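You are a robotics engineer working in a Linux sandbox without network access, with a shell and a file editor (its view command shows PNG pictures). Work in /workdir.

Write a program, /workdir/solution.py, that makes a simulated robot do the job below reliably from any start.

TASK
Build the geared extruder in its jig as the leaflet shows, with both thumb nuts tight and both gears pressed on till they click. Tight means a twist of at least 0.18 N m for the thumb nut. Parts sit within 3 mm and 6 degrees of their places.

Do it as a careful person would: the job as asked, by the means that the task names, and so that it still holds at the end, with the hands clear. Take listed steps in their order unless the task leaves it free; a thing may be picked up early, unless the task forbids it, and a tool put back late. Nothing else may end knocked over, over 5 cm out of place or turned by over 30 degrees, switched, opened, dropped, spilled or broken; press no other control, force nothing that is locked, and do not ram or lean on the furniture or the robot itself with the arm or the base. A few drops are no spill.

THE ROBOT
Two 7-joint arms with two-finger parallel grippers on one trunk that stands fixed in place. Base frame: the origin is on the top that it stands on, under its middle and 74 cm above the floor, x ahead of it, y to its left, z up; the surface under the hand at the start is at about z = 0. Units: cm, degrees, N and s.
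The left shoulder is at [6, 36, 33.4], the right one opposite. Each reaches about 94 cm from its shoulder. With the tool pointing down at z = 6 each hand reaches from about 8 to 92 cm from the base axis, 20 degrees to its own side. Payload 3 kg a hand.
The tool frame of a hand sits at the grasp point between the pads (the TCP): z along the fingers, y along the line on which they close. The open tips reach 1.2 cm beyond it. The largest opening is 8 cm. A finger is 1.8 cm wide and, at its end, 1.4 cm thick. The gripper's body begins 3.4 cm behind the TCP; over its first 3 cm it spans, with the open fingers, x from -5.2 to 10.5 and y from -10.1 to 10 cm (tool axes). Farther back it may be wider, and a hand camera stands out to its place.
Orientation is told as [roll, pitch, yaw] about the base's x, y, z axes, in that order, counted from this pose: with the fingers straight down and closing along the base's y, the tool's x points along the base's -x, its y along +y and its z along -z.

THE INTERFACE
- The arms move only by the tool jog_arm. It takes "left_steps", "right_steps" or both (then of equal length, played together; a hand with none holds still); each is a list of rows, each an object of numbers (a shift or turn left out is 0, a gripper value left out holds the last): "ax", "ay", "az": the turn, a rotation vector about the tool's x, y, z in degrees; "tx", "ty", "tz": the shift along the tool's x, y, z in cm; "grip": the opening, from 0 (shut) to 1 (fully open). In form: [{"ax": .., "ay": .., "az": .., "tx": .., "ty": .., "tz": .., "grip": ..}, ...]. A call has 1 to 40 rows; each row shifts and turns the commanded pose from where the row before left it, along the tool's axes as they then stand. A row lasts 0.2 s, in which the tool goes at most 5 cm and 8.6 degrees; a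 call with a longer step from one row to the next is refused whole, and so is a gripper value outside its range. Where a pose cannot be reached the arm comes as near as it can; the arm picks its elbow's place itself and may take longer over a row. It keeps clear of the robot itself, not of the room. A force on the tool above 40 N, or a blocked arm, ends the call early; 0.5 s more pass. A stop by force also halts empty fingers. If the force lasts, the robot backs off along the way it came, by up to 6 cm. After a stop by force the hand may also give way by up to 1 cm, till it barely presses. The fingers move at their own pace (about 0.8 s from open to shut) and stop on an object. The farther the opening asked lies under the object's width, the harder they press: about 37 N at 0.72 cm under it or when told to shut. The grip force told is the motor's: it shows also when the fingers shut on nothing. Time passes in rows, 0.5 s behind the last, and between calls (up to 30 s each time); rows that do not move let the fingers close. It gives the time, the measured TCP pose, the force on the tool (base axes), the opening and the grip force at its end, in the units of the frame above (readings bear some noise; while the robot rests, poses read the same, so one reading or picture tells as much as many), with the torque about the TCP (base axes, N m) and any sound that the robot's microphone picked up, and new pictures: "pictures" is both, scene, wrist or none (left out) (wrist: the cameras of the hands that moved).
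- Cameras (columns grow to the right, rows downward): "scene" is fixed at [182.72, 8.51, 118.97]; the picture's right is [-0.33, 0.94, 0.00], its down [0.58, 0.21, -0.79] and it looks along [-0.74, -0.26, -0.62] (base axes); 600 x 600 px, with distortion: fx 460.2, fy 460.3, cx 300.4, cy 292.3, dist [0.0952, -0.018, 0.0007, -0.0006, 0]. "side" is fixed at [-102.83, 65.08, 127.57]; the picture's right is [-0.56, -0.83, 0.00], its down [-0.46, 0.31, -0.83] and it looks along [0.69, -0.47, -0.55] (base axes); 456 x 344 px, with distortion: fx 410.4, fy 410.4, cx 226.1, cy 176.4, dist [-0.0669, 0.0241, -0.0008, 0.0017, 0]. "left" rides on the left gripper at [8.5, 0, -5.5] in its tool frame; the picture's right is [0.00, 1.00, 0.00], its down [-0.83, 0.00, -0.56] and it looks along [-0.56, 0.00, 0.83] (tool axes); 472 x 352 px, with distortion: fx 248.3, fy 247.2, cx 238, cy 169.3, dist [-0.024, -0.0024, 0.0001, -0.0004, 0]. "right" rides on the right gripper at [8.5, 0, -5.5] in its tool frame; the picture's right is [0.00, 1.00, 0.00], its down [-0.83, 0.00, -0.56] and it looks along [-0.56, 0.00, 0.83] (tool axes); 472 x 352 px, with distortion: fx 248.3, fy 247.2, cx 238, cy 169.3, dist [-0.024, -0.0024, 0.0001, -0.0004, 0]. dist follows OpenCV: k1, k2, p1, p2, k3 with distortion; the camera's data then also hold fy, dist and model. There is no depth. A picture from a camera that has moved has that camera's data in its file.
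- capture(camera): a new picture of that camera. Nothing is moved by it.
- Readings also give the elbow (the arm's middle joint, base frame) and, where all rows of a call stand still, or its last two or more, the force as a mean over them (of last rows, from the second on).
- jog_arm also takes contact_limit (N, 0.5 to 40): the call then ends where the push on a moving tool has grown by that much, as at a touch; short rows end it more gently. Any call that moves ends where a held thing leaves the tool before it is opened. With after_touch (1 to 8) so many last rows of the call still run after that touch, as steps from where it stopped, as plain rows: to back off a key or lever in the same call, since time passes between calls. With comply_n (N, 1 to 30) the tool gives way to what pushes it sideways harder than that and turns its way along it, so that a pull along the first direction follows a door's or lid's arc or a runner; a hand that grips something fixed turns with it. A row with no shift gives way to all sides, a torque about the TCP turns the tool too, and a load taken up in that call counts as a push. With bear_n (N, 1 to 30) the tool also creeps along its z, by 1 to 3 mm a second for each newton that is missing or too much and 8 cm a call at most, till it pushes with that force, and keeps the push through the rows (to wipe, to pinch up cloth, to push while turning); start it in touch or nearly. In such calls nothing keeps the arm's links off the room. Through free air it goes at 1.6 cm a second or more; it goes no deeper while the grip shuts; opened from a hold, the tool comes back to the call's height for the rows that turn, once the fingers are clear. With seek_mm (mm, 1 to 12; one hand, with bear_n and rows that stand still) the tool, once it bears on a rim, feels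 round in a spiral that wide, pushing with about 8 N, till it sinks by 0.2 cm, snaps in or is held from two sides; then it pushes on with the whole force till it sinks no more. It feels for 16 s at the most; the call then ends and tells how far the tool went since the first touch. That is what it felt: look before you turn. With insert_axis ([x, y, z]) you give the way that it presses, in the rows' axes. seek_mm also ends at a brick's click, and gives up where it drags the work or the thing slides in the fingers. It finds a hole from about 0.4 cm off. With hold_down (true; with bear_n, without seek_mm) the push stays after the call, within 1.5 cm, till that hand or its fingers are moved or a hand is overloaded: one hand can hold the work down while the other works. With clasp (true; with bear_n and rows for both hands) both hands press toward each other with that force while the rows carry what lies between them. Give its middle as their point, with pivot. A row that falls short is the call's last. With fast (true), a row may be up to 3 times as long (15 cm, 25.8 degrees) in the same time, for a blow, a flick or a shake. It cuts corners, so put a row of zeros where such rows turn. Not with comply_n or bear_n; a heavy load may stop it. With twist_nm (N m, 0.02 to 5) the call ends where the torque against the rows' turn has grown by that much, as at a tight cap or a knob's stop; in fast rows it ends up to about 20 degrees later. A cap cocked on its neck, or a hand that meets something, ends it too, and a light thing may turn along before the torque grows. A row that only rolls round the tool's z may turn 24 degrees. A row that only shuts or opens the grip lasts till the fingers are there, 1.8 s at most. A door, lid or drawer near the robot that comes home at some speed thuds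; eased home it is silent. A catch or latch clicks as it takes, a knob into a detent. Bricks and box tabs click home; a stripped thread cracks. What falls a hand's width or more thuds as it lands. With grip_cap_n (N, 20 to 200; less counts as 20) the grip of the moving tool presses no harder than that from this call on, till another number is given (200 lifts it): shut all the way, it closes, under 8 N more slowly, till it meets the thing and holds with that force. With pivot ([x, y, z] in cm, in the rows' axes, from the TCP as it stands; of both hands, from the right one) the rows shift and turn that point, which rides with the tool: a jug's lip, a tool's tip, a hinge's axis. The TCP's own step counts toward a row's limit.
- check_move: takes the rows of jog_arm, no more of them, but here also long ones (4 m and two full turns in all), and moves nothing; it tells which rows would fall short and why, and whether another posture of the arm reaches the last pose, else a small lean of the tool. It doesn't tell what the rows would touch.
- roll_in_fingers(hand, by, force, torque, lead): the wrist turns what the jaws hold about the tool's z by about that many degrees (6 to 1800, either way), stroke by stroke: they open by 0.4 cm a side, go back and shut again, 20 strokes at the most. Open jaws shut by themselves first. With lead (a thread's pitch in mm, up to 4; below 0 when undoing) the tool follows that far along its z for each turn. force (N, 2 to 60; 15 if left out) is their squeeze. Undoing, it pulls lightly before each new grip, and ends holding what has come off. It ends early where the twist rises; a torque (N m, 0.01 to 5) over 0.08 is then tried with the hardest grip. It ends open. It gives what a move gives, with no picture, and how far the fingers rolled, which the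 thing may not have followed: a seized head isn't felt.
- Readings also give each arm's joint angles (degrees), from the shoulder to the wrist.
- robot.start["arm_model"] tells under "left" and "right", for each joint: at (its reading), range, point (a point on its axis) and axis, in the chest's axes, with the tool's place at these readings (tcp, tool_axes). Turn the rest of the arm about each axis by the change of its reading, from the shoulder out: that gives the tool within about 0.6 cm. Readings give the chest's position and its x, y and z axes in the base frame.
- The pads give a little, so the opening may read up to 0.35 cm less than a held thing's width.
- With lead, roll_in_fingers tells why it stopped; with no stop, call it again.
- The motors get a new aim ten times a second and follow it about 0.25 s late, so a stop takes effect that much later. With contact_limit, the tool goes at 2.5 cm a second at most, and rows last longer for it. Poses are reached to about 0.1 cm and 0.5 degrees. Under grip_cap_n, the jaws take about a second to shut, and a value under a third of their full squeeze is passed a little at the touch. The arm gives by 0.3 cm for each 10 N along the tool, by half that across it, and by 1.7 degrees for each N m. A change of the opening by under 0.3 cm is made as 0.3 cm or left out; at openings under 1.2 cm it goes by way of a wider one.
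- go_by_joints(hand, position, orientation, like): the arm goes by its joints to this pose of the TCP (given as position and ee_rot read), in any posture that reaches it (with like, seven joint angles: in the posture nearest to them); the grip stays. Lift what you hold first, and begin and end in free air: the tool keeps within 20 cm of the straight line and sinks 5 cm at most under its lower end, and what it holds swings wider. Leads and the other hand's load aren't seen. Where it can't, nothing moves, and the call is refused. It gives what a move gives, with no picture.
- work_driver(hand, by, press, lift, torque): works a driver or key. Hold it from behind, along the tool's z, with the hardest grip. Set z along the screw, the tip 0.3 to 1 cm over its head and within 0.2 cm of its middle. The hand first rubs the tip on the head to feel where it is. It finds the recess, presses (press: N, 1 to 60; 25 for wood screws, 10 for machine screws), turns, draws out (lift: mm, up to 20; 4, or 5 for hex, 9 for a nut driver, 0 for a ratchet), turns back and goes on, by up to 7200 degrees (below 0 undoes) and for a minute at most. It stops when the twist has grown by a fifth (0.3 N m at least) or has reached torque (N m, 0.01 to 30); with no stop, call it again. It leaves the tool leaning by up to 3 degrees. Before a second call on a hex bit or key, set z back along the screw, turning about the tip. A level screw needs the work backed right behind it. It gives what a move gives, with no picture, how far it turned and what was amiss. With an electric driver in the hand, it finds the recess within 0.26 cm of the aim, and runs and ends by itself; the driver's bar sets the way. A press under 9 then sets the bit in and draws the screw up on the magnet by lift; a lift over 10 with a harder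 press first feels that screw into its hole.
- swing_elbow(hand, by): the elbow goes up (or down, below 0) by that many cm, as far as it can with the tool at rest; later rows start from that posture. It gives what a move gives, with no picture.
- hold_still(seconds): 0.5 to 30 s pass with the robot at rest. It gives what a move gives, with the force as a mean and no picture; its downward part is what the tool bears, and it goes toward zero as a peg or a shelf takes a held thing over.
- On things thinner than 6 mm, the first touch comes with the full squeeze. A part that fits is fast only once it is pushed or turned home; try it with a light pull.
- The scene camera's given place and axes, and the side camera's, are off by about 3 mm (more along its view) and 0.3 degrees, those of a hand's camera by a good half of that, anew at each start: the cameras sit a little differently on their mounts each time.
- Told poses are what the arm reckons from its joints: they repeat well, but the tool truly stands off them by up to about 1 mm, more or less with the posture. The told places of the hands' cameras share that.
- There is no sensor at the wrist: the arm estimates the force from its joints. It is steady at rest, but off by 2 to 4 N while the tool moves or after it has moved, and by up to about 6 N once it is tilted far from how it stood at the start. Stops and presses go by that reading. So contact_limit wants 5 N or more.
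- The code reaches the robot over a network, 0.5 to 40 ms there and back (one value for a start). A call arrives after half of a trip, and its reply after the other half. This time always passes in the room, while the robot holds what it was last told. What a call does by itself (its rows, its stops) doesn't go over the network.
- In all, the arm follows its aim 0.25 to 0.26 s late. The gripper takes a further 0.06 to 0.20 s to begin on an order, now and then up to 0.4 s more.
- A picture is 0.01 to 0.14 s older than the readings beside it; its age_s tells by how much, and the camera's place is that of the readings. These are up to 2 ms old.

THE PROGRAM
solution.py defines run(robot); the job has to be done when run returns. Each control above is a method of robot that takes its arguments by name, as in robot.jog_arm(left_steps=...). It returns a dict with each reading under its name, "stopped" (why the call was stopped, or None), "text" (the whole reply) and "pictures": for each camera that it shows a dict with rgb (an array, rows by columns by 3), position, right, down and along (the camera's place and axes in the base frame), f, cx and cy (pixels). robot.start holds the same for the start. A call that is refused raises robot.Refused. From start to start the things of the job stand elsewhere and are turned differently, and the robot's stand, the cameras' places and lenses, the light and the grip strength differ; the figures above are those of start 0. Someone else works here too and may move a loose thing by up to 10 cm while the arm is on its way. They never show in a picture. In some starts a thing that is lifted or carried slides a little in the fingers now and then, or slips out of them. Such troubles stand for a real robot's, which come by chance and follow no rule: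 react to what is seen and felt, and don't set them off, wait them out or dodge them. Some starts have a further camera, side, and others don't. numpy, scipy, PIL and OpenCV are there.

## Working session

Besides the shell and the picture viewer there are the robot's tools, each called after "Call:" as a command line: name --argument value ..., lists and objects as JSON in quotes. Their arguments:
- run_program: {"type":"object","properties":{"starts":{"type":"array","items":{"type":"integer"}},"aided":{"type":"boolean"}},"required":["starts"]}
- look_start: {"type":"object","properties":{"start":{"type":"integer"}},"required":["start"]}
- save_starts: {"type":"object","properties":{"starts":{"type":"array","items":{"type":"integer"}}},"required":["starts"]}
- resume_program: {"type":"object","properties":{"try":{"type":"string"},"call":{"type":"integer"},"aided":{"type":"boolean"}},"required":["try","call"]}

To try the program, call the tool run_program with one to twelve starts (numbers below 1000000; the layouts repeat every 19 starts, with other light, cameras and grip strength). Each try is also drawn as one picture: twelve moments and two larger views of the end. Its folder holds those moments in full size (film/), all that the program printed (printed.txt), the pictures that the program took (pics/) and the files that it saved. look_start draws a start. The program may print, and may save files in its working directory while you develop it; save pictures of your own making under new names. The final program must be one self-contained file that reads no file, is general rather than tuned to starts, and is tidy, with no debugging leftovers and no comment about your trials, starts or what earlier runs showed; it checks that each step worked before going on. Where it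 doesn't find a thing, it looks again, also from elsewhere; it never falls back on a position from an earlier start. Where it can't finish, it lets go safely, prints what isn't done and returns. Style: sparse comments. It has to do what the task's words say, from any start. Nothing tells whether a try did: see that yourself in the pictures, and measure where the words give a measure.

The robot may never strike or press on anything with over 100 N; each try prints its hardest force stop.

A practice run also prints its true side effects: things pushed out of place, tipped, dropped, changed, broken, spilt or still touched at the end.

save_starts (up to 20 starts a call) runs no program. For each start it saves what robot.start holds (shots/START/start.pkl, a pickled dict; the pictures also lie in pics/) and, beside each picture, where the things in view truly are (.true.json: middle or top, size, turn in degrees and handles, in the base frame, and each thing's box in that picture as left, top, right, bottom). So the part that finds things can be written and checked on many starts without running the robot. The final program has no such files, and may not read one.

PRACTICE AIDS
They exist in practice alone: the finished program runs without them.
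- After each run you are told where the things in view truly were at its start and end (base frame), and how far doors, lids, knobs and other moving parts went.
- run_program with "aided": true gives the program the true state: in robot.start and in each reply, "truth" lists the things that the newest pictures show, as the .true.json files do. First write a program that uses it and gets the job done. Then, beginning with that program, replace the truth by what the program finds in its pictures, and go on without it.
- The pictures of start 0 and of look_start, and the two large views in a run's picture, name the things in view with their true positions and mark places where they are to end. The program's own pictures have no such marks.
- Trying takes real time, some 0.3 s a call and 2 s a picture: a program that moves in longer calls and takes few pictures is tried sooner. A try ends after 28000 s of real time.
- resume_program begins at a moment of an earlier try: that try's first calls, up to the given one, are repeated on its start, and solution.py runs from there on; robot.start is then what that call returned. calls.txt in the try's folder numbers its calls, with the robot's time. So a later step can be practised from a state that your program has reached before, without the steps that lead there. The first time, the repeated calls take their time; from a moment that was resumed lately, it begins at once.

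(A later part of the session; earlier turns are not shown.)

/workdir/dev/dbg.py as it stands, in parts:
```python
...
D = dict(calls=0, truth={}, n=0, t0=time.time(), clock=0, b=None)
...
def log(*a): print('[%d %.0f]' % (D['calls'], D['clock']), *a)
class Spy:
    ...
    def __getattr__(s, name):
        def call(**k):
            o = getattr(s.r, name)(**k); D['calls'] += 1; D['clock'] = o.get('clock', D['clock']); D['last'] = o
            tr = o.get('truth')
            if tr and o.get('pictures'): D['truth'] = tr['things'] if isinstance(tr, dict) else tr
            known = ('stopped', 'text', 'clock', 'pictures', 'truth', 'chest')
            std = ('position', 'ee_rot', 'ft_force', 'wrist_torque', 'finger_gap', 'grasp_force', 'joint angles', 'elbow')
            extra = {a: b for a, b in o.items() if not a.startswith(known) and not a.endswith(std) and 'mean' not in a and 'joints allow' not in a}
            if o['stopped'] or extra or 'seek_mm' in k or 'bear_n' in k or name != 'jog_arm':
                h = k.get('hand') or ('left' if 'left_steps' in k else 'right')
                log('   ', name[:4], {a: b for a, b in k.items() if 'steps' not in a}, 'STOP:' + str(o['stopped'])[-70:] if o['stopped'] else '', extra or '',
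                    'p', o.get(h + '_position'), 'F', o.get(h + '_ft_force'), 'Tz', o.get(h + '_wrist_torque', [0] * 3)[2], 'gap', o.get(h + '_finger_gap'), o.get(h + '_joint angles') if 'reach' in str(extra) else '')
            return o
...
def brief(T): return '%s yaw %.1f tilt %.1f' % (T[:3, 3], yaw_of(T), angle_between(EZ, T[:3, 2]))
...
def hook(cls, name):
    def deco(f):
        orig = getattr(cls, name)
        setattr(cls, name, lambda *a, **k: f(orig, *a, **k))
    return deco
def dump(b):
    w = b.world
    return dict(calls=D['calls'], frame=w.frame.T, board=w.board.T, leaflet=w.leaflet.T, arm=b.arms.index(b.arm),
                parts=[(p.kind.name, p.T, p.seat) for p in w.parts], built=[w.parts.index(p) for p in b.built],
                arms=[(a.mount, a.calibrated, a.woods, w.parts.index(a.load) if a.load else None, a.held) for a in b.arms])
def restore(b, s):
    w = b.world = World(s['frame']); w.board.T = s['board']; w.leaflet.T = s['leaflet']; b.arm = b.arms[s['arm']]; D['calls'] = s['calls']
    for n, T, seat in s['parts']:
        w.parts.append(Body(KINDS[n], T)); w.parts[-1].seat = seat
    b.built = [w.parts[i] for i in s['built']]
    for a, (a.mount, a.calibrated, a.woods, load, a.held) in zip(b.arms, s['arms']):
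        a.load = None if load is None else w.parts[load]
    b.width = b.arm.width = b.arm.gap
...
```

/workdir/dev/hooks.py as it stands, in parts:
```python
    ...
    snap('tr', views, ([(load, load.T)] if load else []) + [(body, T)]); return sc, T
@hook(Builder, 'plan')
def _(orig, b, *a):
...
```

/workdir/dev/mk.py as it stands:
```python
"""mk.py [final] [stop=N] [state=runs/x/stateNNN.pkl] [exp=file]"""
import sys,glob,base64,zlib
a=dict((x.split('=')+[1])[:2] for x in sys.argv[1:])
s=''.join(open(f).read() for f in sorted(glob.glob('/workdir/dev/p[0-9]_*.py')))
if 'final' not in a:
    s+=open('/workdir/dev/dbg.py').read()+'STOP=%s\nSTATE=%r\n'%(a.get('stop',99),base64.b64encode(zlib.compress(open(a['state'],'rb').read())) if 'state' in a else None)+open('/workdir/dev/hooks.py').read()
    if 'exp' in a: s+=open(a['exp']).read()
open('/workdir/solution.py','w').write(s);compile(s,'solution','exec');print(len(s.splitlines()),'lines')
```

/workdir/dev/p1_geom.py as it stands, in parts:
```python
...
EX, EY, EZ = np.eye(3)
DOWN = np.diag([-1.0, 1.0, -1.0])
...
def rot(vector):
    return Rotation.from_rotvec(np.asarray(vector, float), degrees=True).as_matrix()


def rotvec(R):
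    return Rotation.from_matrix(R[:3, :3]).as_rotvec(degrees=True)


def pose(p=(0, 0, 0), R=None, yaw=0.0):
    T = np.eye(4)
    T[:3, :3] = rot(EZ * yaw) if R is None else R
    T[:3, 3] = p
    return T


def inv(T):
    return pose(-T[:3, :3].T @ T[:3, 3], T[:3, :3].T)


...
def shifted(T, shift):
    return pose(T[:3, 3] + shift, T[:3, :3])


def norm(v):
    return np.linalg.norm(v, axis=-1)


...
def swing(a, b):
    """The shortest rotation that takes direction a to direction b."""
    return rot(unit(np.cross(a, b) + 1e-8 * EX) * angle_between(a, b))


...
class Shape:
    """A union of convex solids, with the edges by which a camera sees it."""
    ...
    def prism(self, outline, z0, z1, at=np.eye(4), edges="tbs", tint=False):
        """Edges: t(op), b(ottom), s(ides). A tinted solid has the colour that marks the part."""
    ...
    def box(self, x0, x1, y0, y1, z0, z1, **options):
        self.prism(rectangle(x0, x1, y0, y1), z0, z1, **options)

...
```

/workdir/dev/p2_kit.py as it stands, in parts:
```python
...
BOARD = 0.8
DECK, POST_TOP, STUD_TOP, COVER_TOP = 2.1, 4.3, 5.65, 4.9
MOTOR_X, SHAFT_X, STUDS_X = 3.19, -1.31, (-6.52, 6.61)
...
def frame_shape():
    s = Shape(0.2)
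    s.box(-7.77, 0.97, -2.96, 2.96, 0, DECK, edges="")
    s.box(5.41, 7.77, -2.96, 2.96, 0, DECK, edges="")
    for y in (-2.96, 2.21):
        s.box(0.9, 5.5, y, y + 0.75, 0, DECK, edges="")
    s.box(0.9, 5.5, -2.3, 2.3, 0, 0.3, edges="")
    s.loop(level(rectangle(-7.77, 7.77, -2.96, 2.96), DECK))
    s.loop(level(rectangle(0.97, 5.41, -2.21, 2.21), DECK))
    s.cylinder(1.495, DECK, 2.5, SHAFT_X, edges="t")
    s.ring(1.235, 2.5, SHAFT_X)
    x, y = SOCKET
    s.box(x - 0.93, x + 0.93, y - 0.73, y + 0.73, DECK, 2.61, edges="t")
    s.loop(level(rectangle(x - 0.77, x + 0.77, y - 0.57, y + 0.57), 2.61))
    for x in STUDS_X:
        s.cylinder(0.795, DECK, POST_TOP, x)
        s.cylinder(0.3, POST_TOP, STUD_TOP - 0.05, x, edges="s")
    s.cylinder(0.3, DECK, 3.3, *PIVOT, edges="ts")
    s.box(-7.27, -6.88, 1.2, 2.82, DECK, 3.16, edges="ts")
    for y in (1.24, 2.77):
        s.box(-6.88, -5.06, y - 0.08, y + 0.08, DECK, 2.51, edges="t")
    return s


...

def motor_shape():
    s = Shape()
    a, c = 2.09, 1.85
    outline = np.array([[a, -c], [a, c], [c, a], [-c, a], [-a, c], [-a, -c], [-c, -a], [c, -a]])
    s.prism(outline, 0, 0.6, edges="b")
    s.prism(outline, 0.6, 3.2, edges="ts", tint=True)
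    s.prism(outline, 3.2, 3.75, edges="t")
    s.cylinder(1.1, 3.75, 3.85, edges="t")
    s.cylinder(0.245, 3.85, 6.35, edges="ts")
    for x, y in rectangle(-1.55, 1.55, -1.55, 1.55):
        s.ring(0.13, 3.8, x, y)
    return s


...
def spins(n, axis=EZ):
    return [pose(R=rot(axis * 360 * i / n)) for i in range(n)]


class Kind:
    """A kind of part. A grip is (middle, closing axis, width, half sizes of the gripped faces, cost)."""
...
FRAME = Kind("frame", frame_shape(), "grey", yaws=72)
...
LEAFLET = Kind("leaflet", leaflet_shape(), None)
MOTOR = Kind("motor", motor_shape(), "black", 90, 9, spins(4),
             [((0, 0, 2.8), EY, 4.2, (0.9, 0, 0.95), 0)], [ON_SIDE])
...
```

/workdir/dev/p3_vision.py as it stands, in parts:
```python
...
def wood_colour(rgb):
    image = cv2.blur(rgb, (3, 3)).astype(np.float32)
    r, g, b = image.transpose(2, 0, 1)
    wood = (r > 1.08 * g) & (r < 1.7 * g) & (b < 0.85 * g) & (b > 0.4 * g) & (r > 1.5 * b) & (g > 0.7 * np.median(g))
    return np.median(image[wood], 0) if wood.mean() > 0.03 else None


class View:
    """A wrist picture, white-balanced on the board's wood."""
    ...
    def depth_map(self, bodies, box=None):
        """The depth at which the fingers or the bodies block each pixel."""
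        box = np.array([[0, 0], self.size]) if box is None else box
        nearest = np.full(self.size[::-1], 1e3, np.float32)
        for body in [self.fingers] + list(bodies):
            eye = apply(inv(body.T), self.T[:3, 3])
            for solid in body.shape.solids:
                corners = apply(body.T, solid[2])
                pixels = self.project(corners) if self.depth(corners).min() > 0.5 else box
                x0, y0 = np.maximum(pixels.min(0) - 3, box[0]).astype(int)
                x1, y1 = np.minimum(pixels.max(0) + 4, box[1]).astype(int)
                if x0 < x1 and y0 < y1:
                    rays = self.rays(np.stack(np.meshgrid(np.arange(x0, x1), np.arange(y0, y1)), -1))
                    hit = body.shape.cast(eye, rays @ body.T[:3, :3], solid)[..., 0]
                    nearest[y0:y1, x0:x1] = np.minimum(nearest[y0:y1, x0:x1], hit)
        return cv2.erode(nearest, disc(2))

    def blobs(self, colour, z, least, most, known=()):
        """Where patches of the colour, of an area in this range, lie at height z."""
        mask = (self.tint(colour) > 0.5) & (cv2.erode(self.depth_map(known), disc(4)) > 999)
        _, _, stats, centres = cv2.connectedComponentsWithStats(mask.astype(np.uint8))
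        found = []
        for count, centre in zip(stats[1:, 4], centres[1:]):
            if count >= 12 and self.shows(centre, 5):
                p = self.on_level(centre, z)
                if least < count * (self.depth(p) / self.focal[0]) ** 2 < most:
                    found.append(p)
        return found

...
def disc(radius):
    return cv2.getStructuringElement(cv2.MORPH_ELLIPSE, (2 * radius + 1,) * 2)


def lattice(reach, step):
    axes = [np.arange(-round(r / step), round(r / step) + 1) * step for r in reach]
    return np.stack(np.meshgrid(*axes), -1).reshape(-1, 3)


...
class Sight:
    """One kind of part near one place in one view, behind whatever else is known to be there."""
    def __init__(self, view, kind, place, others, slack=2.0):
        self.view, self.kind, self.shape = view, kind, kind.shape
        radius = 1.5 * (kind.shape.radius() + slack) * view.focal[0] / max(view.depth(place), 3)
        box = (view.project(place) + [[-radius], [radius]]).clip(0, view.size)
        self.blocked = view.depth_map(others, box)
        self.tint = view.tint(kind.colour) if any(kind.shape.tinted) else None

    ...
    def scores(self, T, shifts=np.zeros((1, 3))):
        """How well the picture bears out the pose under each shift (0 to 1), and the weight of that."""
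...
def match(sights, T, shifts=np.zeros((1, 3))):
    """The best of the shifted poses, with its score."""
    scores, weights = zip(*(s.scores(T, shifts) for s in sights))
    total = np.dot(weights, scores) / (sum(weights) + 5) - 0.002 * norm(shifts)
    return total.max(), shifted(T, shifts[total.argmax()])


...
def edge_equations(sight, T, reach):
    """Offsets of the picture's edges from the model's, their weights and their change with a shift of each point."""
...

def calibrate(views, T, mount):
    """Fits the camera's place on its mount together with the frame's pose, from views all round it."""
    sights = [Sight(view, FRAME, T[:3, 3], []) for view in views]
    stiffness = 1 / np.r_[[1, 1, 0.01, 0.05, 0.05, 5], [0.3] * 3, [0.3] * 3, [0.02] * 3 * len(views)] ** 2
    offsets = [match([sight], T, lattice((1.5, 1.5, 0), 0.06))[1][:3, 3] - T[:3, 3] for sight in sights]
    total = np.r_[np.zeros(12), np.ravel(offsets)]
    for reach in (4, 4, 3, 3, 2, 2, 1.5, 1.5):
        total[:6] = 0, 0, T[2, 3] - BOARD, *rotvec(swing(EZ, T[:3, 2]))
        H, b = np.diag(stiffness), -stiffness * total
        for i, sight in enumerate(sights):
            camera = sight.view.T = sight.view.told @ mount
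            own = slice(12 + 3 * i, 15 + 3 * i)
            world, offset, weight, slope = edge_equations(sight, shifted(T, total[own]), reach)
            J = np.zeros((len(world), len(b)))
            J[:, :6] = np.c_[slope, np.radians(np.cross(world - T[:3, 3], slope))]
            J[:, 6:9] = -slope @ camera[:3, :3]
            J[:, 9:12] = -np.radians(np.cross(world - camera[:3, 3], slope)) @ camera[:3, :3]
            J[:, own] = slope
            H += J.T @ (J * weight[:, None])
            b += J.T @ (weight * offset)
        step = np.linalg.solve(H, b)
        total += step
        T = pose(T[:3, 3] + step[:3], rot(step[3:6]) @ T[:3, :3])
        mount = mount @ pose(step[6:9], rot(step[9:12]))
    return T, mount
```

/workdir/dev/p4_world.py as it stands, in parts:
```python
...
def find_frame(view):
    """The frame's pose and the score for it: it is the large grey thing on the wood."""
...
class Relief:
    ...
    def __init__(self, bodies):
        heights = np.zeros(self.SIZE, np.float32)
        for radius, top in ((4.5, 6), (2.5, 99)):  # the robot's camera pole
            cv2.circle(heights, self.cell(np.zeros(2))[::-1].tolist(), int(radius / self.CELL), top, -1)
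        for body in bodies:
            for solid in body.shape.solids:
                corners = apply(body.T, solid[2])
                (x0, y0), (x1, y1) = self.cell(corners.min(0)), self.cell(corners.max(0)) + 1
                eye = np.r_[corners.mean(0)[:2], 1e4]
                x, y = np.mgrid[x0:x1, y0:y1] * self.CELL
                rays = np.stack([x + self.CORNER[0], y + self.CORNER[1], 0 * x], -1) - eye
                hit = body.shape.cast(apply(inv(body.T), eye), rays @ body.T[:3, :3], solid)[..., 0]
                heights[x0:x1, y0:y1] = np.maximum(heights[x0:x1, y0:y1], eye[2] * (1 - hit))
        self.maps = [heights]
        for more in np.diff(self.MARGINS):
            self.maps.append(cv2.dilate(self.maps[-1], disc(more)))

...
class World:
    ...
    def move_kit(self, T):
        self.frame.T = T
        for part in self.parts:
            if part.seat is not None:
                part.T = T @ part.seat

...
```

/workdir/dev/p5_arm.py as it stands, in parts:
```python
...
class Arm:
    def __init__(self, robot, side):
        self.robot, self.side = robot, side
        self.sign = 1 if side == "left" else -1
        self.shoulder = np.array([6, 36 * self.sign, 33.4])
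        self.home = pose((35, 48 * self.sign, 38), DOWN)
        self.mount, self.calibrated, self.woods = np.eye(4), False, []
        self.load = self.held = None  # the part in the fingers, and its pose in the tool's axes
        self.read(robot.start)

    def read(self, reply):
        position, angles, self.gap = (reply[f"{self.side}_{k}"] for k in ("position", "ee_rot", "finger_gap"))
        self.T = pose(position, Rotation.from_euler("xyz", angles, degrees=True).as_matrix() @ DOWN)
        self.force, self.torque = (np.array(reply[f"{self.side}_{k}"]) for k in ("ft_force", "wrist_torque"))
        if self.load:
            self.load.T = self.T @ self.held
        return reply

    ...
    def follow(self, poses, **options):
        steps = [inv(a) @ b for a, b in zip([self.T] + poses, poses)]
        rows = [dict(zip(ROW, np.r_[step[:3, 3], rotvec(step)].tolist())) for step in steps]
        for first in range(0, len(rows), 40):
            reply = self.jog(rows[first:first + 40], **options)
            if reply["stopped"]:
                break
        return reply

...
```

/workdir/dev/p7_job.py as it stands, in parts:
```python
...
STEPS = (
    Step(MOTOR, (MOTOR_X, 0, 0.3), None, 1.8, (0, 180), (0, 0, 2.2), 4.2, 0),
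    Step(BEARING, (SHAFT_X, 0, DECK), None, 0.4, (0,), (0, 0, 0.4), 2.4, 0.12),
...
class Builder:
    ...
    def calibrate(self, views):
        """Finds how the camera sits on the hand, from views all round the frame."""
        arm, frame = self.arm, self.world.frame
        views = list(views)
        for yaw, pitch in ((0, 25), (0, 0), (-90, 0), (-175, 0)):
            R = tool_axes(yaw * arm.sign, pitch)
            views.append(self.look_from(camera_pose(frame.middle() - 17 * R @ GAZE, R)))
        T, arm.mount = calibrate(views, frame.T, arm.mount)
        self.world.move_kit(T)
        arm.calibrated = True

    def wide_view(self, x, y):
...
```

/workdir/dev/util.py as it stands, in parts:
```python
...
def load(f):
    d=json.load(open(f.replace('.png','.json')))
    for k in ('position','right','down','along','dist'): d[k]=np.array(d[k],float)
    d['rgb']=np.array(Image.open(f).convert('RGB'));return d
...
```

```bash
cd /workdir; python3 - <<'E'
p='dev/p2_kit.py';s=open(p).read()
s=s.replace('''def motor_shape():''','''def pads_shape():
    """The pads of the open fingers, as the hand's camera sees them."""
    s = Shape(0.06)
    for turn in spins(2):
        s.box(-0.88, 0.88, 4.0, 4.87, -0.55, 0.99, at=turn)
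    return s


def motor_shape():''')
s=s.replace('''MOTOR = Kind(''','''PADS = Kind("pads", pads_shape(), None)
MOTOR = Kind(''')
open(p,'w').write(s)
p='dev/p3_vision.py';s=open(p).read()
s=s.replace("""        self.blocked = view.depth_map(others, box)""","""        self.blocked = view.depth_map(others if kind is PADS else [view.fingers, *others], box)""")
s=s.replace("for body in [self.fingers] + list(bodies):","for body in bodies:").replace("at which the fingers or the bodies block","at which the bodies block")
s=s.replace("self.depth_map(known), disc(4)","self.depth_map([self.fingers, *known]), disc(4)")
s=s[:s.index("def calibrate")]+'''def calibrate(views, T, mount):
    """Fits the camera's place on its mount and the frame's pose to the finger pads and to views round the frame."""
    pads = [Sight(view, PADS, view.tool[:3, 3], []) for view in views]
    sights = [Sight(view, FRAME, T[:3, 3], []) for view in views]
    stiffness = 1 / np.r_[[1, 1, 0.05, 0.2, 0.2, 5], [0.3] * 3, [0.3] * 3, [0.02] * 3 * len(views), [PADSD] * 3] ** 2
    offsets = [match([sight], T, lattice((1.5, 1.5, 0), 0.06))[1][:3, 3] - T[:3, 3] for sight in sights]
    shifts = lattice((0.8, 0.6, 0), 0.04)
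    agreement = sum(pad.scores(pad.view.tool, shifts @ pad.view.tool[:3, :3].T)[0] for pad in pads)
    total = np.r_[np.zeros(12), np.ravel(offsets), np.zeros(3)]
    for reach, with_pads in [(r, False) for r in (4, 4, 3, 3)] + [(r, True) for r in (6, 5, 4, 3, 2, 2)]:
        total[:6] = 0, 0, T[2, 3] - BOARD, *rotvec(swing(EZ, T[:3, 2]))
        H, b = np.diag(stiffness), -stiffness * total
        for i, sight in enumerate(sights + pads * with_pads):
            view, is_frame = sight.view, sight.kind is FRAME
            view.T = view.told @ mount
            own, axes = (slice(12 + 3 * i, 15 + 3 * i), np.eye(3)) if is_frame else (slice(-3, None), view.tool[:3, :3])
            seen = shifted(T if is_frame else view.tool, axes @ total[own])
            world, offset, weight, slope = edge_equations(sight, seen, min(reach, 4) if is_frame else reach)
            J = np.zeros((len(world), len(b)))
            J[:, :6] = np.c_[slope, np.radians(np.cross(world - T[:3, 3], slope))] * is_frame
            J[:, 6:9] = -slope @ view.T[:3, :3]
            J[:, 9:12] = -np.radians(np.cross(world - view.T[:3, 3], slope)) @ view.T[:3, :3]
            J[:, own] = slope @ axes
            H += J.T @ (J * weight[:, None])
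            b += J.T @ (weight * offset)
        step = np.linalg.solve(H, b)
        total += step
        T = pose(T[:3, 3] + step[:3], rot(step[3:6]) @ T[:3, :3])
        mount = mount @ pose(step[6:9], rot(step[9:12]))
    global TOT; TOT=total
    return T, mount


'''
s=s.replace('''    shifts = lattice((0.8, 0.6, 0), 0.04)
    agreement = sum(pad.scores(pad.view.tool, shifts @ pad.view.tool[:3, :3].T)[0] for pad in pads)
''','')
open(p,'w').write(s)
E
cat > /tmp/tc.py <<'E'
exec(open('/workdir/dev/tv.py').read().split("if __name__")[0])
np.set_printoptions(precision=2,suppress=True,linewidth=200)
for s in (3,4,5,7,8,9,11,13,15,16):
    L=pickle.load(open(f'runs/005_start{s}/log.pkl','rb'))
    for PADSD in (1,0.002):
        wood=wood_colour(L[0][1]['rgb']);V=[View(p,pose(P,R),8,np.eye(4),wood) for _,p,P,R,_ in L]
        if PADSD==1: sc,T=find_frame(V[0])
        T2,m=calibrate(V[5:]+V[:1],T,np.eye(4))
        print(s,T2[:3,3],rotvec(T2),m[:3,3],rotvec(m),'pad',TOT[-3:],'drift',norm(TOT[12:-3].reshape(-1,3)),np.array([match([Sight(v,FRAME,T2[:3,3],[])],T2)[0] for v in V[5:]+V[:1]]).mean().round(3))
E
python3 /tmp/tc.py
```

```text
3 [47.81  6.06  0.8 ] [ 0.05 -0.02 -0.06] [ 0.17 -0.06 -0.03] [ 0.14  0.12 -0.31] pad [-0.01  0.06  0.02] drift [0.02 0.01 0.01 0.01 0.02] 0.631
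3 [47.81  6.06  0.81] [ 0.07 -0.06 -0.08] [ 0.1  -0.05 -0.04] [ 0.15  0.22 -0.24] pad [-0.  0.  0.] drift [0.03 0.03 0.04 0.04 0.03] 0.617
4 [47.57  6.06  0.77] [0.03 0.13 0.08] [-0.05  0.13 -0.1 ] [-0.22 -0.02  0.06] pad [ 0.03 -0.    0.07] drift [0.01 0.01 0.01 0.01 0.01] 0.661
4 [47.58  6.06  0.84] [0.05 0.15 0.09] [-0.05  0.2  -0.15] [-0.13 -0.03  0.03] pad [ 0. -0.  0.] drift [0.03 0.01 0.01 0.02 0.01] 0.656
5 [47.59  6.06  0.8 ] [ 0.07  0.14 -0.04] [ 0.02 -0.07  0.32] [ 0.01  0.04 -0.08] pad [ 0.06 -0.02  0.03] drift [0.   0.01 0.01 0.02 0.01] 0.626
5 [47.6   6.06  0.83] [ 0.09  0.18 -0.04] [0.05 0.01 0.3 ] [ 0.13 -0.01 -0.11] pad [ 0. -0.  0.] drift [0.03 0.01 0.02 0.04 0.01] 0.613
7 [47.76  6.14  0.79] [0.14 0.03 0.02] [ 0.17 -0.13  0.2 ] [-0.05 -0.09  0.01] pad [-0.12  0.05  0.04] drift [0.01 0.02 0.01 0.01 0.02] 0.635
7 [47.75  6.15  0.81] [ 0.12 -0.04  0.06] [ 0.11 -0.2   0.16] [-0.21  0.01  0.02] pad [-0.  0. -0.] drift [0.04 0.07 0.05 0.06 0.04] 0.607
8 [47.58  6.06  0.78] [ 0.09  0.09 -0.21] [ 0.15  0.12 -0.26] [-0.11  0.04  0.11] pad [ 0.22  0.03 -0.07] drift [0.01 0.02 0.01 0.01 0.02] 0.612
8 [47.57  6.04  0.73] [ 0.16  0.08 -0.34] [ 0.14  0.29 -0.17] [0.28 0.01 0.24] pad [0. 0. 0.] drift [0.06 0.04 0.06 0.09 0.03] 0.552
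9 [47.81  6.07  0.8 ] [ 0.03  0.   -0.13] [ 0.12 -0.04 -0.  ] [-0.04  0.03  0.12] pad [-0.02  0.08  0.03] drift [0.02 0.01 0.01 0.01 0.02] 0.568
9 [47.8   6.06  0.82] [ 0.04 -0.05 -0.15] [ 0.03 -0.05 -0.03] [-0.06  0.16  0.2 ] pad [-0.  0.  0.] drift [0.03 0.04 0.04 0.05 0.03] 0.547
11 [47.79  5.9   0.79] [0.03 0.15 0.41] [ 0.03 -0.06 -0.35] [-0.19  0.12 -0.41] pad [ 0.   -0.04 -0.01] drift [0.02 0.02 0.02 0.02 0.01] 0.557
11 [47.79  5.91  0.78] [0.01 0.16 0.38] [ 0.07 -0.07 -0.33] [-0.2   0.05 -0.42] pad [ 0. -0. -0.] drift [0.04 0.01 0.03 0.02 0.  ] 0.553
13 [42.79  5.99  0.8 ] [0.02 0.12 0.1 ] [ 0.09 -0.13  0.14] [-0.09 -0.04  0.02] pad [-0.    0.02  0.04] drift [0.01 0.02 0.02 0.01 0.01] 0.632
13 [42.79  5.98  0.84] [0.02 0.11 0.1 ] [ 0.07 -0.11  0.1 ] [-0.07 -0.    0.03] pad [-0.  0.  0.] drift [0.02 0.01 0.03 0.02 0.01] 0.631
15 [47.62  6.04  0.75] [ 0.08 -0.   -0.01] [-0.05 -0.11 -0.14] [ 0.04  0.01 -0.15] pad [ 0.04 -0.01  0.09] drift [0.01 0.02 0.02 0.01 0.02] 0.65
15 [47.63  6.04  0.83] [ 0.11  0.01 -0.04] [-0.04 -0.01 -0.21] [ 0.16 -0.02 -0.13] pad [ 0. -0.  0.] drift [0.04 0.02 0.03 0.02 0.01] 0.647
16 [47.66  6.04  0.8 ] [ 0.01  0.03 -0.2 ] [ 0.   -0.11 -0.34] [-0.01 -0.03  0.04] pad [ 0.09  0.05 -0.01] drift [0.02 0.02 0.02 0.01 0.02] 0.617
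16 [47.65  6.03  0.8 ] [ 0.07  0.02 -0.19] [-0.06 -0.05 -0.34] [0.1  0.07 0.06] pad [0. 0. 0.] drift [0.03 0.02 0.03 0.06 0.02] 0.602
```

```bash
cd /workdir; python3 - <<'E'
def sub(p,*pairs):
    s=open(p).read()
    for a,b in zip(pairs[::2],pairs[1::2]):
        assert a in s,a
        s=s.replace(a,b)
    open(p,'w').write(s)
import inspect
open('dev/ed.py','w').write('''def sub(p,*pairs):
    import glob
    p=glob.glob('/workdir/dev/'+p+'*.py')[0];s=open(p).read()
    for a,b in zip(pairs[::2],pairs[1::2]):
        assert a in s,a
        s=s.replace(a,b)
    open(p,'w').write(s)
def between(p,a,b,new):
    import glob
    p=glob.glob('/workdir/dev/'+p+'*.py')[0];s=open(p).read();i=s.index(a);j=s.index(b,i+1) if b else len(s)
    open(p,'w').write(s[:i]+new+s[j:])
''')
exec(open('dev/ed.py').read())
sub('p3',"[PADSD] * 3","[0.15] * 3","    global TOT; TOT=total\n    return T, mount\n","    return T, mount, total[-3:]\n",
 '''"""Fits the camera's place on its mount and the frame's pose to the finger pads and to views round the frame."""''','''"""Fits the frame's pose, the camera's place on its mount and the pads' offset to views round the frame."""''')
sub('p2',"2.1, 4.3, 5.65, 4.9","2.2, 4.4, 5.65, 5.0","DECK, 2.5, SHAFT_X","DECK, 2.6, SHAFT_X","1.235, 2.5,","1.235, 2.6,","2.61","2.71","DECK, 3.3,","DECK, 3.4,","DECK, 3.16","DECK, 3.24","DECK, 2.51","DECK, 2.61","STUD_TOP - 0.05","STUD_TOP",
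 's.prism(outline, 0.6, 3.2, edges="ts", tint=True)','s.prism(outline, 0.6, 3.2, tint=True)')
sub('p5',"""        self.mount, self.calibrated, self.woods = np.eye(4), False, []
""","""        self.mount = self.offset = np.eye(4)  # of the camera and of the fingers, from where they are told to be
        self.calibrated, self.woods = False, []
""","""        self.T = pose(position, Rotation.from_euler("xyz", angles, degrees=True).as_matrix() @ DOWN)
""","""        self.T = pose(position, Rotation.from_euler("xyz", angles, degrees=True).as_matrix() @ DOWN) @ self.offset
""","steps = [inv(a) @ b for","steps = [self.offset @ inv(a) @ b @ inv(self.offset) for")
sub('p7',"""        T, arm.mount = calibrate(views, frame.T, arm.mount)
        self.world.move_kit(T)
        arm.calibrated = True
""","""        T, arm.mount, offset = calibrate(views, frame.T, arm.mount)
        self.world.move_kit(T)
        arm.calibrated, arm.offset, arm.T = True, pose(offset), arm.T @ pose(offset)
""","(MOTOR_X, 0, 0.3)","(MOTOR_X, 0, 0.4)","0, 5.0)","0, 5.1)")
sub('dbg',"(a.mount, a.calibrated,","(a.mount, a.offset, a.calibrated,","        a.load = None if","        a.T = a.T @ a.offset\n        a.load = None if","'STOP:' + str(o['stopped'])[-70:]","('TOUCH' if 'as much as was asked' in o['stopped'] else 'STOP:' + o['stopped'][:150])")
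sub('hooks',"@hook(Builder, 'plan')","""@hook(Arm, 'feel')
def _(orig, a, T, *r):
    o = orig(a, T, *r); D.setdefault('errs', []).append(np.rint(np.r_[(a.T[:3, 3] - T[:3, 3]) * 100, norm(rotvec(a.T @ inv(T))) * 10]).astype(int).tolist()); return o
@hook(Arm, 'settle')
def _(orig, a, *r):
    D['errs'] = []; o = orig(a, *r); log('settle', *D['errs']); return o
@hook(Builder, 'calibrate')
def _(orig, b, *r):
    orig(b, *r); log('calibrated', b.arm.side, brief(b.world.frame.T), 'mount', b.arm.mount[:3, 3], 'offset', b.arm.offset[:3, 3])
@hook(Builder, 'plan')""")
E
python3 dev/mk.py stop=8
```

```text
1528 lines
```

Call:
run_program --starts '[0,1,2]' --aided true

```text
start 0: the program ran to its end; ended at 815 s after 314 calls; force stops 0; side effects: none; picture: runs/009_start0/film.png
truly, at the start (base frame, cm): extruder motor middle [72.5, 13.0, 4.0], turned -129.0 degrees; sealed bearing middle [75.7, -3.0, 2.0], turned 180.0 degrees; drive shaft middle [64.2, -3.0, 3.4], turned 180.0 degrees; idler arm middle [73.0, -14.5, 1.8], turned 103.0 degrees; sealed bearing middle [70.2, -3.0, 2.0], turned 180.0 degrees; idler spring middle [77.8, 6.7, 1.4], turned -98.0 degrees; filament guide middle [38.6, -1.7, 1.8], turned -112.0 degrees; cover plate middle [47.7, -9.0, 2.1], turned -180.0 degrees; thumb nut middle [14.9, 1.4, 1.6], turned 125.0 degrees; thumb nut middle [22.8, -0.8, 1.6], turned 141.0 degrees; small gear middle [15.5, -12.4, 1.9], turned 83.0 degrees; large gear middle [29.5, -10.7, 1.9], turned -111.0 degrees; extruder leaflet middle [47.5, -30.2, 13.3], turned 180.0 degrees; extruder frame middle [47.7, 6.0, 3.6], turned -180.0 degrees; extruder kit board middle [47.7, -1.5, 1.0], turned -180.0 degrees
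truly, at the end (base frame, cm): extruder motor middle [50.8, 6.0, 4.5], turned -90.0 degrees; sealed bearing middle [44.3, 6.0, 4.6], turned 105.0 degrees; drive shaft middle [47.8, 8.5, 3.6], turned -13.0 degrees; idler arm middle [44.1, 6.8, 4.0], turned 177.0 degrees; sealed bearing middle [46.7, 6.5, 4.2], turned -26.0 degrees; idler spring middle [42.1, 8.2, 3.6], turned 180.0 degrees; filament guide middle [47.7, 11.9, 1.9], turned 176.0 degrees; cover plate middle [47.7, 6.0, 5.6], turned 179.0 degrees; thumb nut middle [14.9, 1.4, 1.6], turned 125.0 degrees; thumb nut middle [22.8, -0.8, 1.6], turned 141.0 degrees; small gear middle [15.5, -12.4, 1.9], turned 83.0 degrees; large gear middle [29.5, -10.7, 1.9], turned -111.0 degrees; extruder frame middle [47.6, 6.0, 3.6], turned 180.0 degrees; extruder kit board middle [47.7, -1.5, 1.0], turned -180.0 degrees; extruder leaflet middle [47.5, -30.2, 13.3], turned 180.0 degrees
sides; the commanded pose is now the measured one {'the left tool went since the first touch': [-0.38, 0.22, -0.51]} p [41.83, 8.16, 5.69] F [0.0, -1.1, 1.5] Tz 0.1 gap 2.11 
[276 712]     jog_ {'bear_n': 8, 'seek_mm': 3} STOP:stopped in row 3 (left hand): it sank and bears again, or is held from two sides; the commanded pose is now the measured one {'the left tool went since the first touch': [0.57, -0.19, -0.3]} p [42.43, 7.97, 5.39] F [-1.3, 1.0, 1.3] Tz 0.16 gap 2.11 
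[277 729]     jog_ {'bear_n': 8, 'seek_mm': 3}  {'the left tool went since the first touch': [-0.34, 0.18, 0.0]} p [42.09, 8.16, 5.37] F [1.9, -2.7, 4.6] Tz 0.05 gap 2.11 
[277 729] inserted 0.8250377595998017 at [-0.09  0.16  0.83] yaw -2.6 tilt 2.4
[284 741] track frame 0.55 moved [-0.15 -0.04 -0.  ] 0.1
[284 741] examine spring 0.59 [42.16  7.8   3.3 ] yaw -6.6 tilt 35.5 | true [42.0, 8.0, 3.6] yaw -179.0 tilt 40 err [ 0.16 -0.2  -0.3 ]
[284 741] === STEP 7 cover plate real 1341
[284 741] plan 0.35 left gap 5.8 yaw 1 lean 0 direct
[288 750] examine cover plate 0.44 [47.72 -9.11  1.79] yaw 0.7 tilt 0.0 | true [47.7, -9.0, 2.1] yaw -180.0 tilt 0 err [ 0.02 -0.11 -0.01]
[288 750] plan 0.35 left gap 5.8 yaw 1 lean 0 direct
[290 756] track cover plate 0.49 moved [-0.04  0.01 -0.  ] -0.1
[292 762] settle
[296 766] settle [4, 1, 4, 4] [-5, -4, 1, 5] [3, 2, -2, 2]
[299 770] load gap 4.31 score 0.52 change [ 0.02 -0.02  0.  ] [-0.   -0.08 -0.02] | true [47.6, -9.0, 5.1] yaw -180.0 tilt 0 err [ 0.03 -0.1  -0.04]
[301 777] load gap 4.31 score 0.42 change [-0.   -0.03  0.  ] [0.   0.08 0.1 ] | true [47.6, 6.1, 9.7] yaw -180.0 tilt 0 err [ 0.03 -0.08  0.04]
[301 777] track frame 0.39 moved [-0.04 -0.08  0.  ] 0.0
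[305 785] settle [3, 3, -2, 5] [-2, 2, -6, 3] [2, -8, 2, 3] [-1, 1, 0, 3]
[306 790]     jog_ {'contact_limit': 6.0} TOUCH  p [48.27, 6.03, 6.52] F [-0.6, -1.0, 1.6] Tz 0.33 gap 4.31 
[307 803]     jog_ {'bear_n': 8, 'seek_mm': 3} STOP:stopped in row 3 (left hand): it sank and bears again, or is held from two sides; the commanded pose is now the measured one {'the left tool went since the first touch': [0.19, -0.01, -0.01]} p [48.49, 6.02, 6.44] F [-2.5, -0.6, 1.9] Tz 0.21 gap 4.31 
[307 803] inserted 0.14458805987858003 at [0.15 0.05 0.16] yaw -2.2 tilt 1.1
[314 815] track frame 0.47 moved [ 0.07 -0.01 -0.  ] -0.3
[314 815] examine cover plate 0.42 [47.73  5.86  5.3 ] yaw -0.2 tilt 0.0 | true [47.7, 6.0, 5.6] yaw 179.0 tilt 3 err [ 0.03 -0.14  0.  ]
[314 815] END real 1445 cpu 147 built 8

start 1: the program ran to its end; ended at 806 s after 323 calls; force stops 0; side effects: none; picture: runs/009_start1/film.png
truly, at the start (base frame, cm): extruder motor middle [40.8, -2.3, 4.0], turned -130.0 degrees; sealed bearing middle [75.7, -3.0, 2.0], turned -180.0 degrees; drive shaft middle [64.2, -3.0, 3.4], turned -180.0 degrees; idler arm middle [64.7, -10.1, 1.8], turned 173.0 degrees; sealed bearing middle [70.2, -3.0, 2.0], turned -180.0 degrees; idler spring middle [80.3, -12.2, 1.4], turned -8.0 degrees; filament guide middle [67.4, 14.6, 1.8], turned 55.0 degrees; cover plate middle [47.7, -9.0, 2.1], turned -180.0 degrees; thumb nut middle [25.7, 11.4, 1.6], turned 50.0 degrees; thumb nut middle [55.2, 13.9, 1.6], turned 146.0 degrees; small gear middle [46.3, -16.8, 1.9], turned 135.0 degrees; large gear middle [33.9, 12.0, 1.9], turned -109.0 degrees; extruder leaflet middle [50.7, -30.3, 13.3], turned -178.0 degrees; extruder kit board middle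 [47.7, -1.5, 1.0], turned -180.0 degrees; extruder frame middle [47.7, 6.0, 3.6], turned -180.0 degrees
truly, at the end (base frame, cm): extruder motor middle [50.9, 6.1, 4.5], turned 0.0 degrees; sealed bearing middle [44.1, 6.0, 4.6], turned 113.0 degrees; drive shaft middle [46.4, 6.1, 5.5], turned -104.0 degrees; idler arm middle [43.7, 6.7, 4.0], turned -173.0 degrees; sealed bearing middle [46.4, 6.1, 3.4], turned -117.0 degrees; filament guide middle [48.8, -2.0, 1.8], turned 0.0 degrees; cover plate middle [47.7, -9.0, 2.1], turned -180.0 degrees; thumb nut middle [25.7, 11.4, 1.6], turned 50.0 degrees; thumb nut middle [55.2, 13.9, 1.6], turned 146.0 degrees; small gear middle [46.3, -16.8, 1.9], turned 135.0 degrees; large gear middle [33.9, 12.0, 1.9], turned -109.0 degrees; extruder kit board middle [47.7, -1.5, 1.0], turned -180.0 degrees; extruder frame middle [47.7, 6.0, 3.6], turned -180.0 degrees; extruder leaflet middle [50.7, -30.3, 13.3], turned -178.0 degrees
tilt 0 err [ 0.01  0.16 -0.  ]
[280 697] settle [3, -2, -4, 1]
[281 699]     jog_ {'contact_limit': 6.0} TOUCH  p [48.77, -1.38, 2.25] F [-0.7, -1.6, 2.6] Tz 0.16 gap 1.39 
[284 704] plan 12.31 right gap 2.8 yaw 90 lean 0 tips [0.  0.  1.8] via [48.76 -1.34  2.66] yaw 0.0 tilt 180.0
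[288 718] examine filament guide 0.69 [48.82 -1.38  2.82] yaw -105.7 tilt 180.0 | true [48.8, -2.1, 1.8] yaw 0.0 tilt 0 err [0.01 0.17 0.02]
[288 718] plan 12.31 right gap 2.8 yaw 89 lean 0 tips [0.  0.  1.8] via [48.76 -1.34  2.66] yaw 0.0 tilt 180.0
[290 733] track filament guide 0.61 moved [0.   0.01 0.  ] 0.3
[292 736] settle
[295 740] settle [-2, 0, -4, 2] [-1, 0, -2, 2]
[298 744] load gap 1.39 score 0.47 change [ 0.02 -0.02  0.  ] [-0.   -0.    0.01] | true [48.9, -2.1, 4.9] yaw -1.0 tilt 1 err [-0.04  0.15 -0.01]
[300 748] settle [0, 2, 0, 2]
[301 751]     jog_ {'contact_limit': 6.0} TOUCH  p [48.76, -1.28, 2.23] F [-0.9, -1.0, -0.3] Tz 0.22 gap 1.39 
[304 756] plan 12.32 right gap 2.8 yaw 90 lean 0 tips [0.  0.  1.8] via [48.76 -1.34  2.66] yaw 0.0 tilt 180.0
[308 769] examine filament guide 0.66 [48.76 -1.33  2.85] yaw -65.4 tilt 180.0 | true [48.7, -2.0, 1.8] yaw 0.0 tilt 0 err [0.05 0.12 0.05]
[308 769] plan 12.31 right gap 2.8 yaw 89 lean 0 tips [0.  0.  1.8] via [48.76 -1.34  2.66] yaw 0.0 tilt 180.0
[310 783] track filament guide 0.66 moved [ 0.02 -0.05 -0.  ] 0.3
[312 787] settle
[314 790] settle [2, 0, 2, 3]
[317 794] load gap 1.39 score 0.50 change [ 0.01 -0.   -0.05] [ 0.   -0.04 -0.01] | true [48.8, -2.1, 4.8] yaw -1.0 tilt 1 err [-0.04  0.13  0.03]
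[319 798] settle [4, 0, -1, 3]
[320 801]     jog_ {'contact_limit': 6.0} TOUCH  p [48.83, -1.31, 2.25] F [0.0, -1.0, 0.7] Tz 0.2 gap 1.39 
Traceback (most recent call last):
  File "solution.py", line 1525, in run
    try: _run(Spy(robot))
         ~~~~^^^^^^^^^^^^
  File "solution.py", line 1415, in run
    builder.build(step)
    ~~~~~~~~~~~~~^^^^^^
  File "solution.py", line 1462, in <lambda>
    setattr(cls, name, lambda *a, **k: f(orig, *a, **k))
                                       ~^^^^^^^^^^^^^^^
  File "solution.py", line 1517, in _
    keep(b); log('=== STEP', len(b.built), step.kind.name, 'real %.0f' % (time.time() - D['t0'])); return orig(b, step)
                                                                                                          ~~~~^^^^^^^^^
  File "solution.py", line 1408, in build
    raise Mishap("gave up")
<run_path>.Mishap: gave up
[323 806] END real 1228 cpu 175 built 5

start 2: the program ran to its end; ended at 560 s after 241 calls; force stops 0; side effects: none; picture: runs/009_start2/film.png
truly, at the start (base frame, cm): extruder motor middle [60.6, -10.5, 4.0], turned -153.0 degrees; sealed bearing middle [75.7, -3.0, 2.0], turned 180.0 degrees; drive shaft middle [64.2, -3.0, 3.4], turned 180.0 degrees; idler arm middle [80.8, 3.1, 1.8], turned 154.0 degrees; sealed bearing middle [70.2, -3.0, 2.0], turned 180.0 degrees; idler spring middle [52.8, 13.0, 1.4], turned -93.0 degrees; filament guide middle [76.0, -11.9, 1.8], turned -158.0 degrees; cover plate middle [47.7, -9.0, 2.1], turned -180.0 degrees; thumb nut middle [42.8, -16.2, 1.6], turned -103.0 degrees; thumb nut middle [19.8, 11.5, 1.6], turned -120.0 degrees; small gear middle [20.1, 6.1, 1.9], turned -83.0 degrees; large gear middle [31.7,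 -5.6, 1.9], turned 44.0 degrees; extruder leaflet middle [47.7, -29.5, 13.3], turned 180.0 degrees; extruder frame middle [47.7, 6.0, 3.6], turned -180.0 degrees; extruder kit board middle [47.7, -1.5, 1.0], turned -180.0 degrees
truly, at the end (base frame, cm): extruder motor middle [51.3, 6.1, 5.4], turned -90.0 degrees; sealed bearing middle [75.7, -3.0, 2.0], turned -180.0 degrees; drive shaft middle [46.3, 6.1, 5.5], turned -100.0 degrees; idler arm middle [48.7, -1.9, 1.8], turned -60.0 degrees; sealed bearing middle [46.3, 6.0, 3.4], turned -114.0 degrees; filament guide middle [76.0, -11.9, 1.8], turned -158.0 degrees; cover plate middle [47.7, -9.0, 2.1], turned -180.0 degrees; thumb nut middle [42.8, -16.2, 1.6], turned -103.0 degrees; thumb nut middle [19.8, 11.5, 1.6], turned -120.0 degrees; small gear middle [20.1, 6.1, 1.9], turned -83.0 degrees; large gear middle [31.7, -5.6, 1.9], turned 44.0 degrees; extruder kit board middle [47.7, -1.5, 1.0], turned -180.0 degrees; extruder frame middle [47.6, 6.1, 3.6], turned -180.0 degrees; extruder leaflet middle [47.7, -29.5, 13.3], turned 180.0 degrees
[-3, -2, 1, 4]
[196 468]     jog_ {'contact_limit': 6.0} TOUCH  p [46.14, -3.61, 2.97] F [0.7, -0.2, 0.5] Tz 0.1 gap 1.01 
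[199 472] plan 4.12 left gap 2.5 yaw -60 lean 0 tips [-0.06  5.85  1.  ] via [51.26 -0.51  0.65] yaw 120.0 tilt 0.0
[203 481] examine idler arm 0.74 [51.25 -0.54  0.74] yaw 119.5 tilt 0.0 | true [48.7, -2.0, 1.8] yaw -60.0 tilt 0 err [ 0.06  0.06 -0.06]
[203 481] plan 4.14 left gap 2.5 yaw -60 lean 0 tips [-0.06  5.85  1.  ] via [51.26 -0.51  0.65] yaw 120.0 tilt 0.0
[205 490] track idler arm 0.67 moved [ 0.02 -0.03  0.  ] 0.1
[207 494] settle
[212 499] settle [5, 1, 4, 3] [-2, -4, -5, 5] [-1, -6, 3, 5] [1, 7, 2, 3]
[215 504] load gap 1.01 score 0.78 change [ 0.01  0.07 -0.  ] [ 0.02  0.   -0.3 ] | true [48.8, -2.0, 4.8] yaw -60.0 tilt 0 err [ 0.08  0.04 -0.1 ]
[218 509] settle [9, 5, -5, 4] [-3, 0, 7, 4]
[219 512]     jog_ {'contact_limit': 6.0} TOUCH  p [46.06, -3.56, 2.92] F [1.4, -1.5, 2.2] Tz -0.15 gap 1.01 
[222 517] plan 4.18 left gap 2.5 yaw -60 lean 0 tips [-0.06  5.85  1.  ] via [51.26 -0.51  0.65] yaw 120.0 tilt 0.0
[226 526] examine idler arm 0.74 [51.15 -0.51  0.73] yaw 120.0 tilt 0.0 | true [48.7, -2.0, 1.8] yaw -60.0 tilt 0 err [-0.03  0.07 -0.07]
[226 526] plan 4.15 left gap 2.5 yaw -60 lean 0 tips [-0.06  5.85  1.  ] via [51.26 -0.51  0.65] yaw 120.0 tilt 0.0
[228 535] track idler arm 0.67 moved [ 0.03 -0.01  0.  ] 0.3
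[230 540] settle
[232 542] settle [-2, 1, -2, 1]
[235 547] load gap 1.01 score 0.76 change [0.05 0.06 0.  ] [-0.    0.01 -0.04] | true [48.7, -1.9, 4.8] yaw -60.0 tilt 0 err [ 0.08  0.   -0.08]
[237 552] settle [-4, -4, 1, 1]
[238 554]     jog_ {'contact_limit': 6.0} TOUCH  p [46.17, -3.6, 2.91] F [-0.2, 1.4, 0.8] Tz 0.02 gap 1.01 
Traceback (most recent call last):
  File "solution.py", line 1525, in run
    try: _run(Spy(robot))
         ~~~~^^^^^^^^^^^^
  File "solution.py", line 1415, in run
    builder.build(step)
    ~~~~~~~~~~~~~^^^^^^
  File "solution.py", line 1462, in <lambda>
    setattr(cls, name, lambda *a, **k: f(orig, *a, **k))
                                       ~^^^^^^^^^^^^^^^
  File "solution.py", line 1517, in _
    keep(b); log('=== STEP', len(b.built), step.kind.name, 'real %.0f' % (time.time() - D['t0'])); return orig(b, step)
                                                                                                          ~~~~^^^^^^^^^
  File "solution.py", line 1408, in build
    raise Mishap("gave up")
<run_path>.Mishap: gave up
[241 560] END real 882 cpu 107 built 3
```

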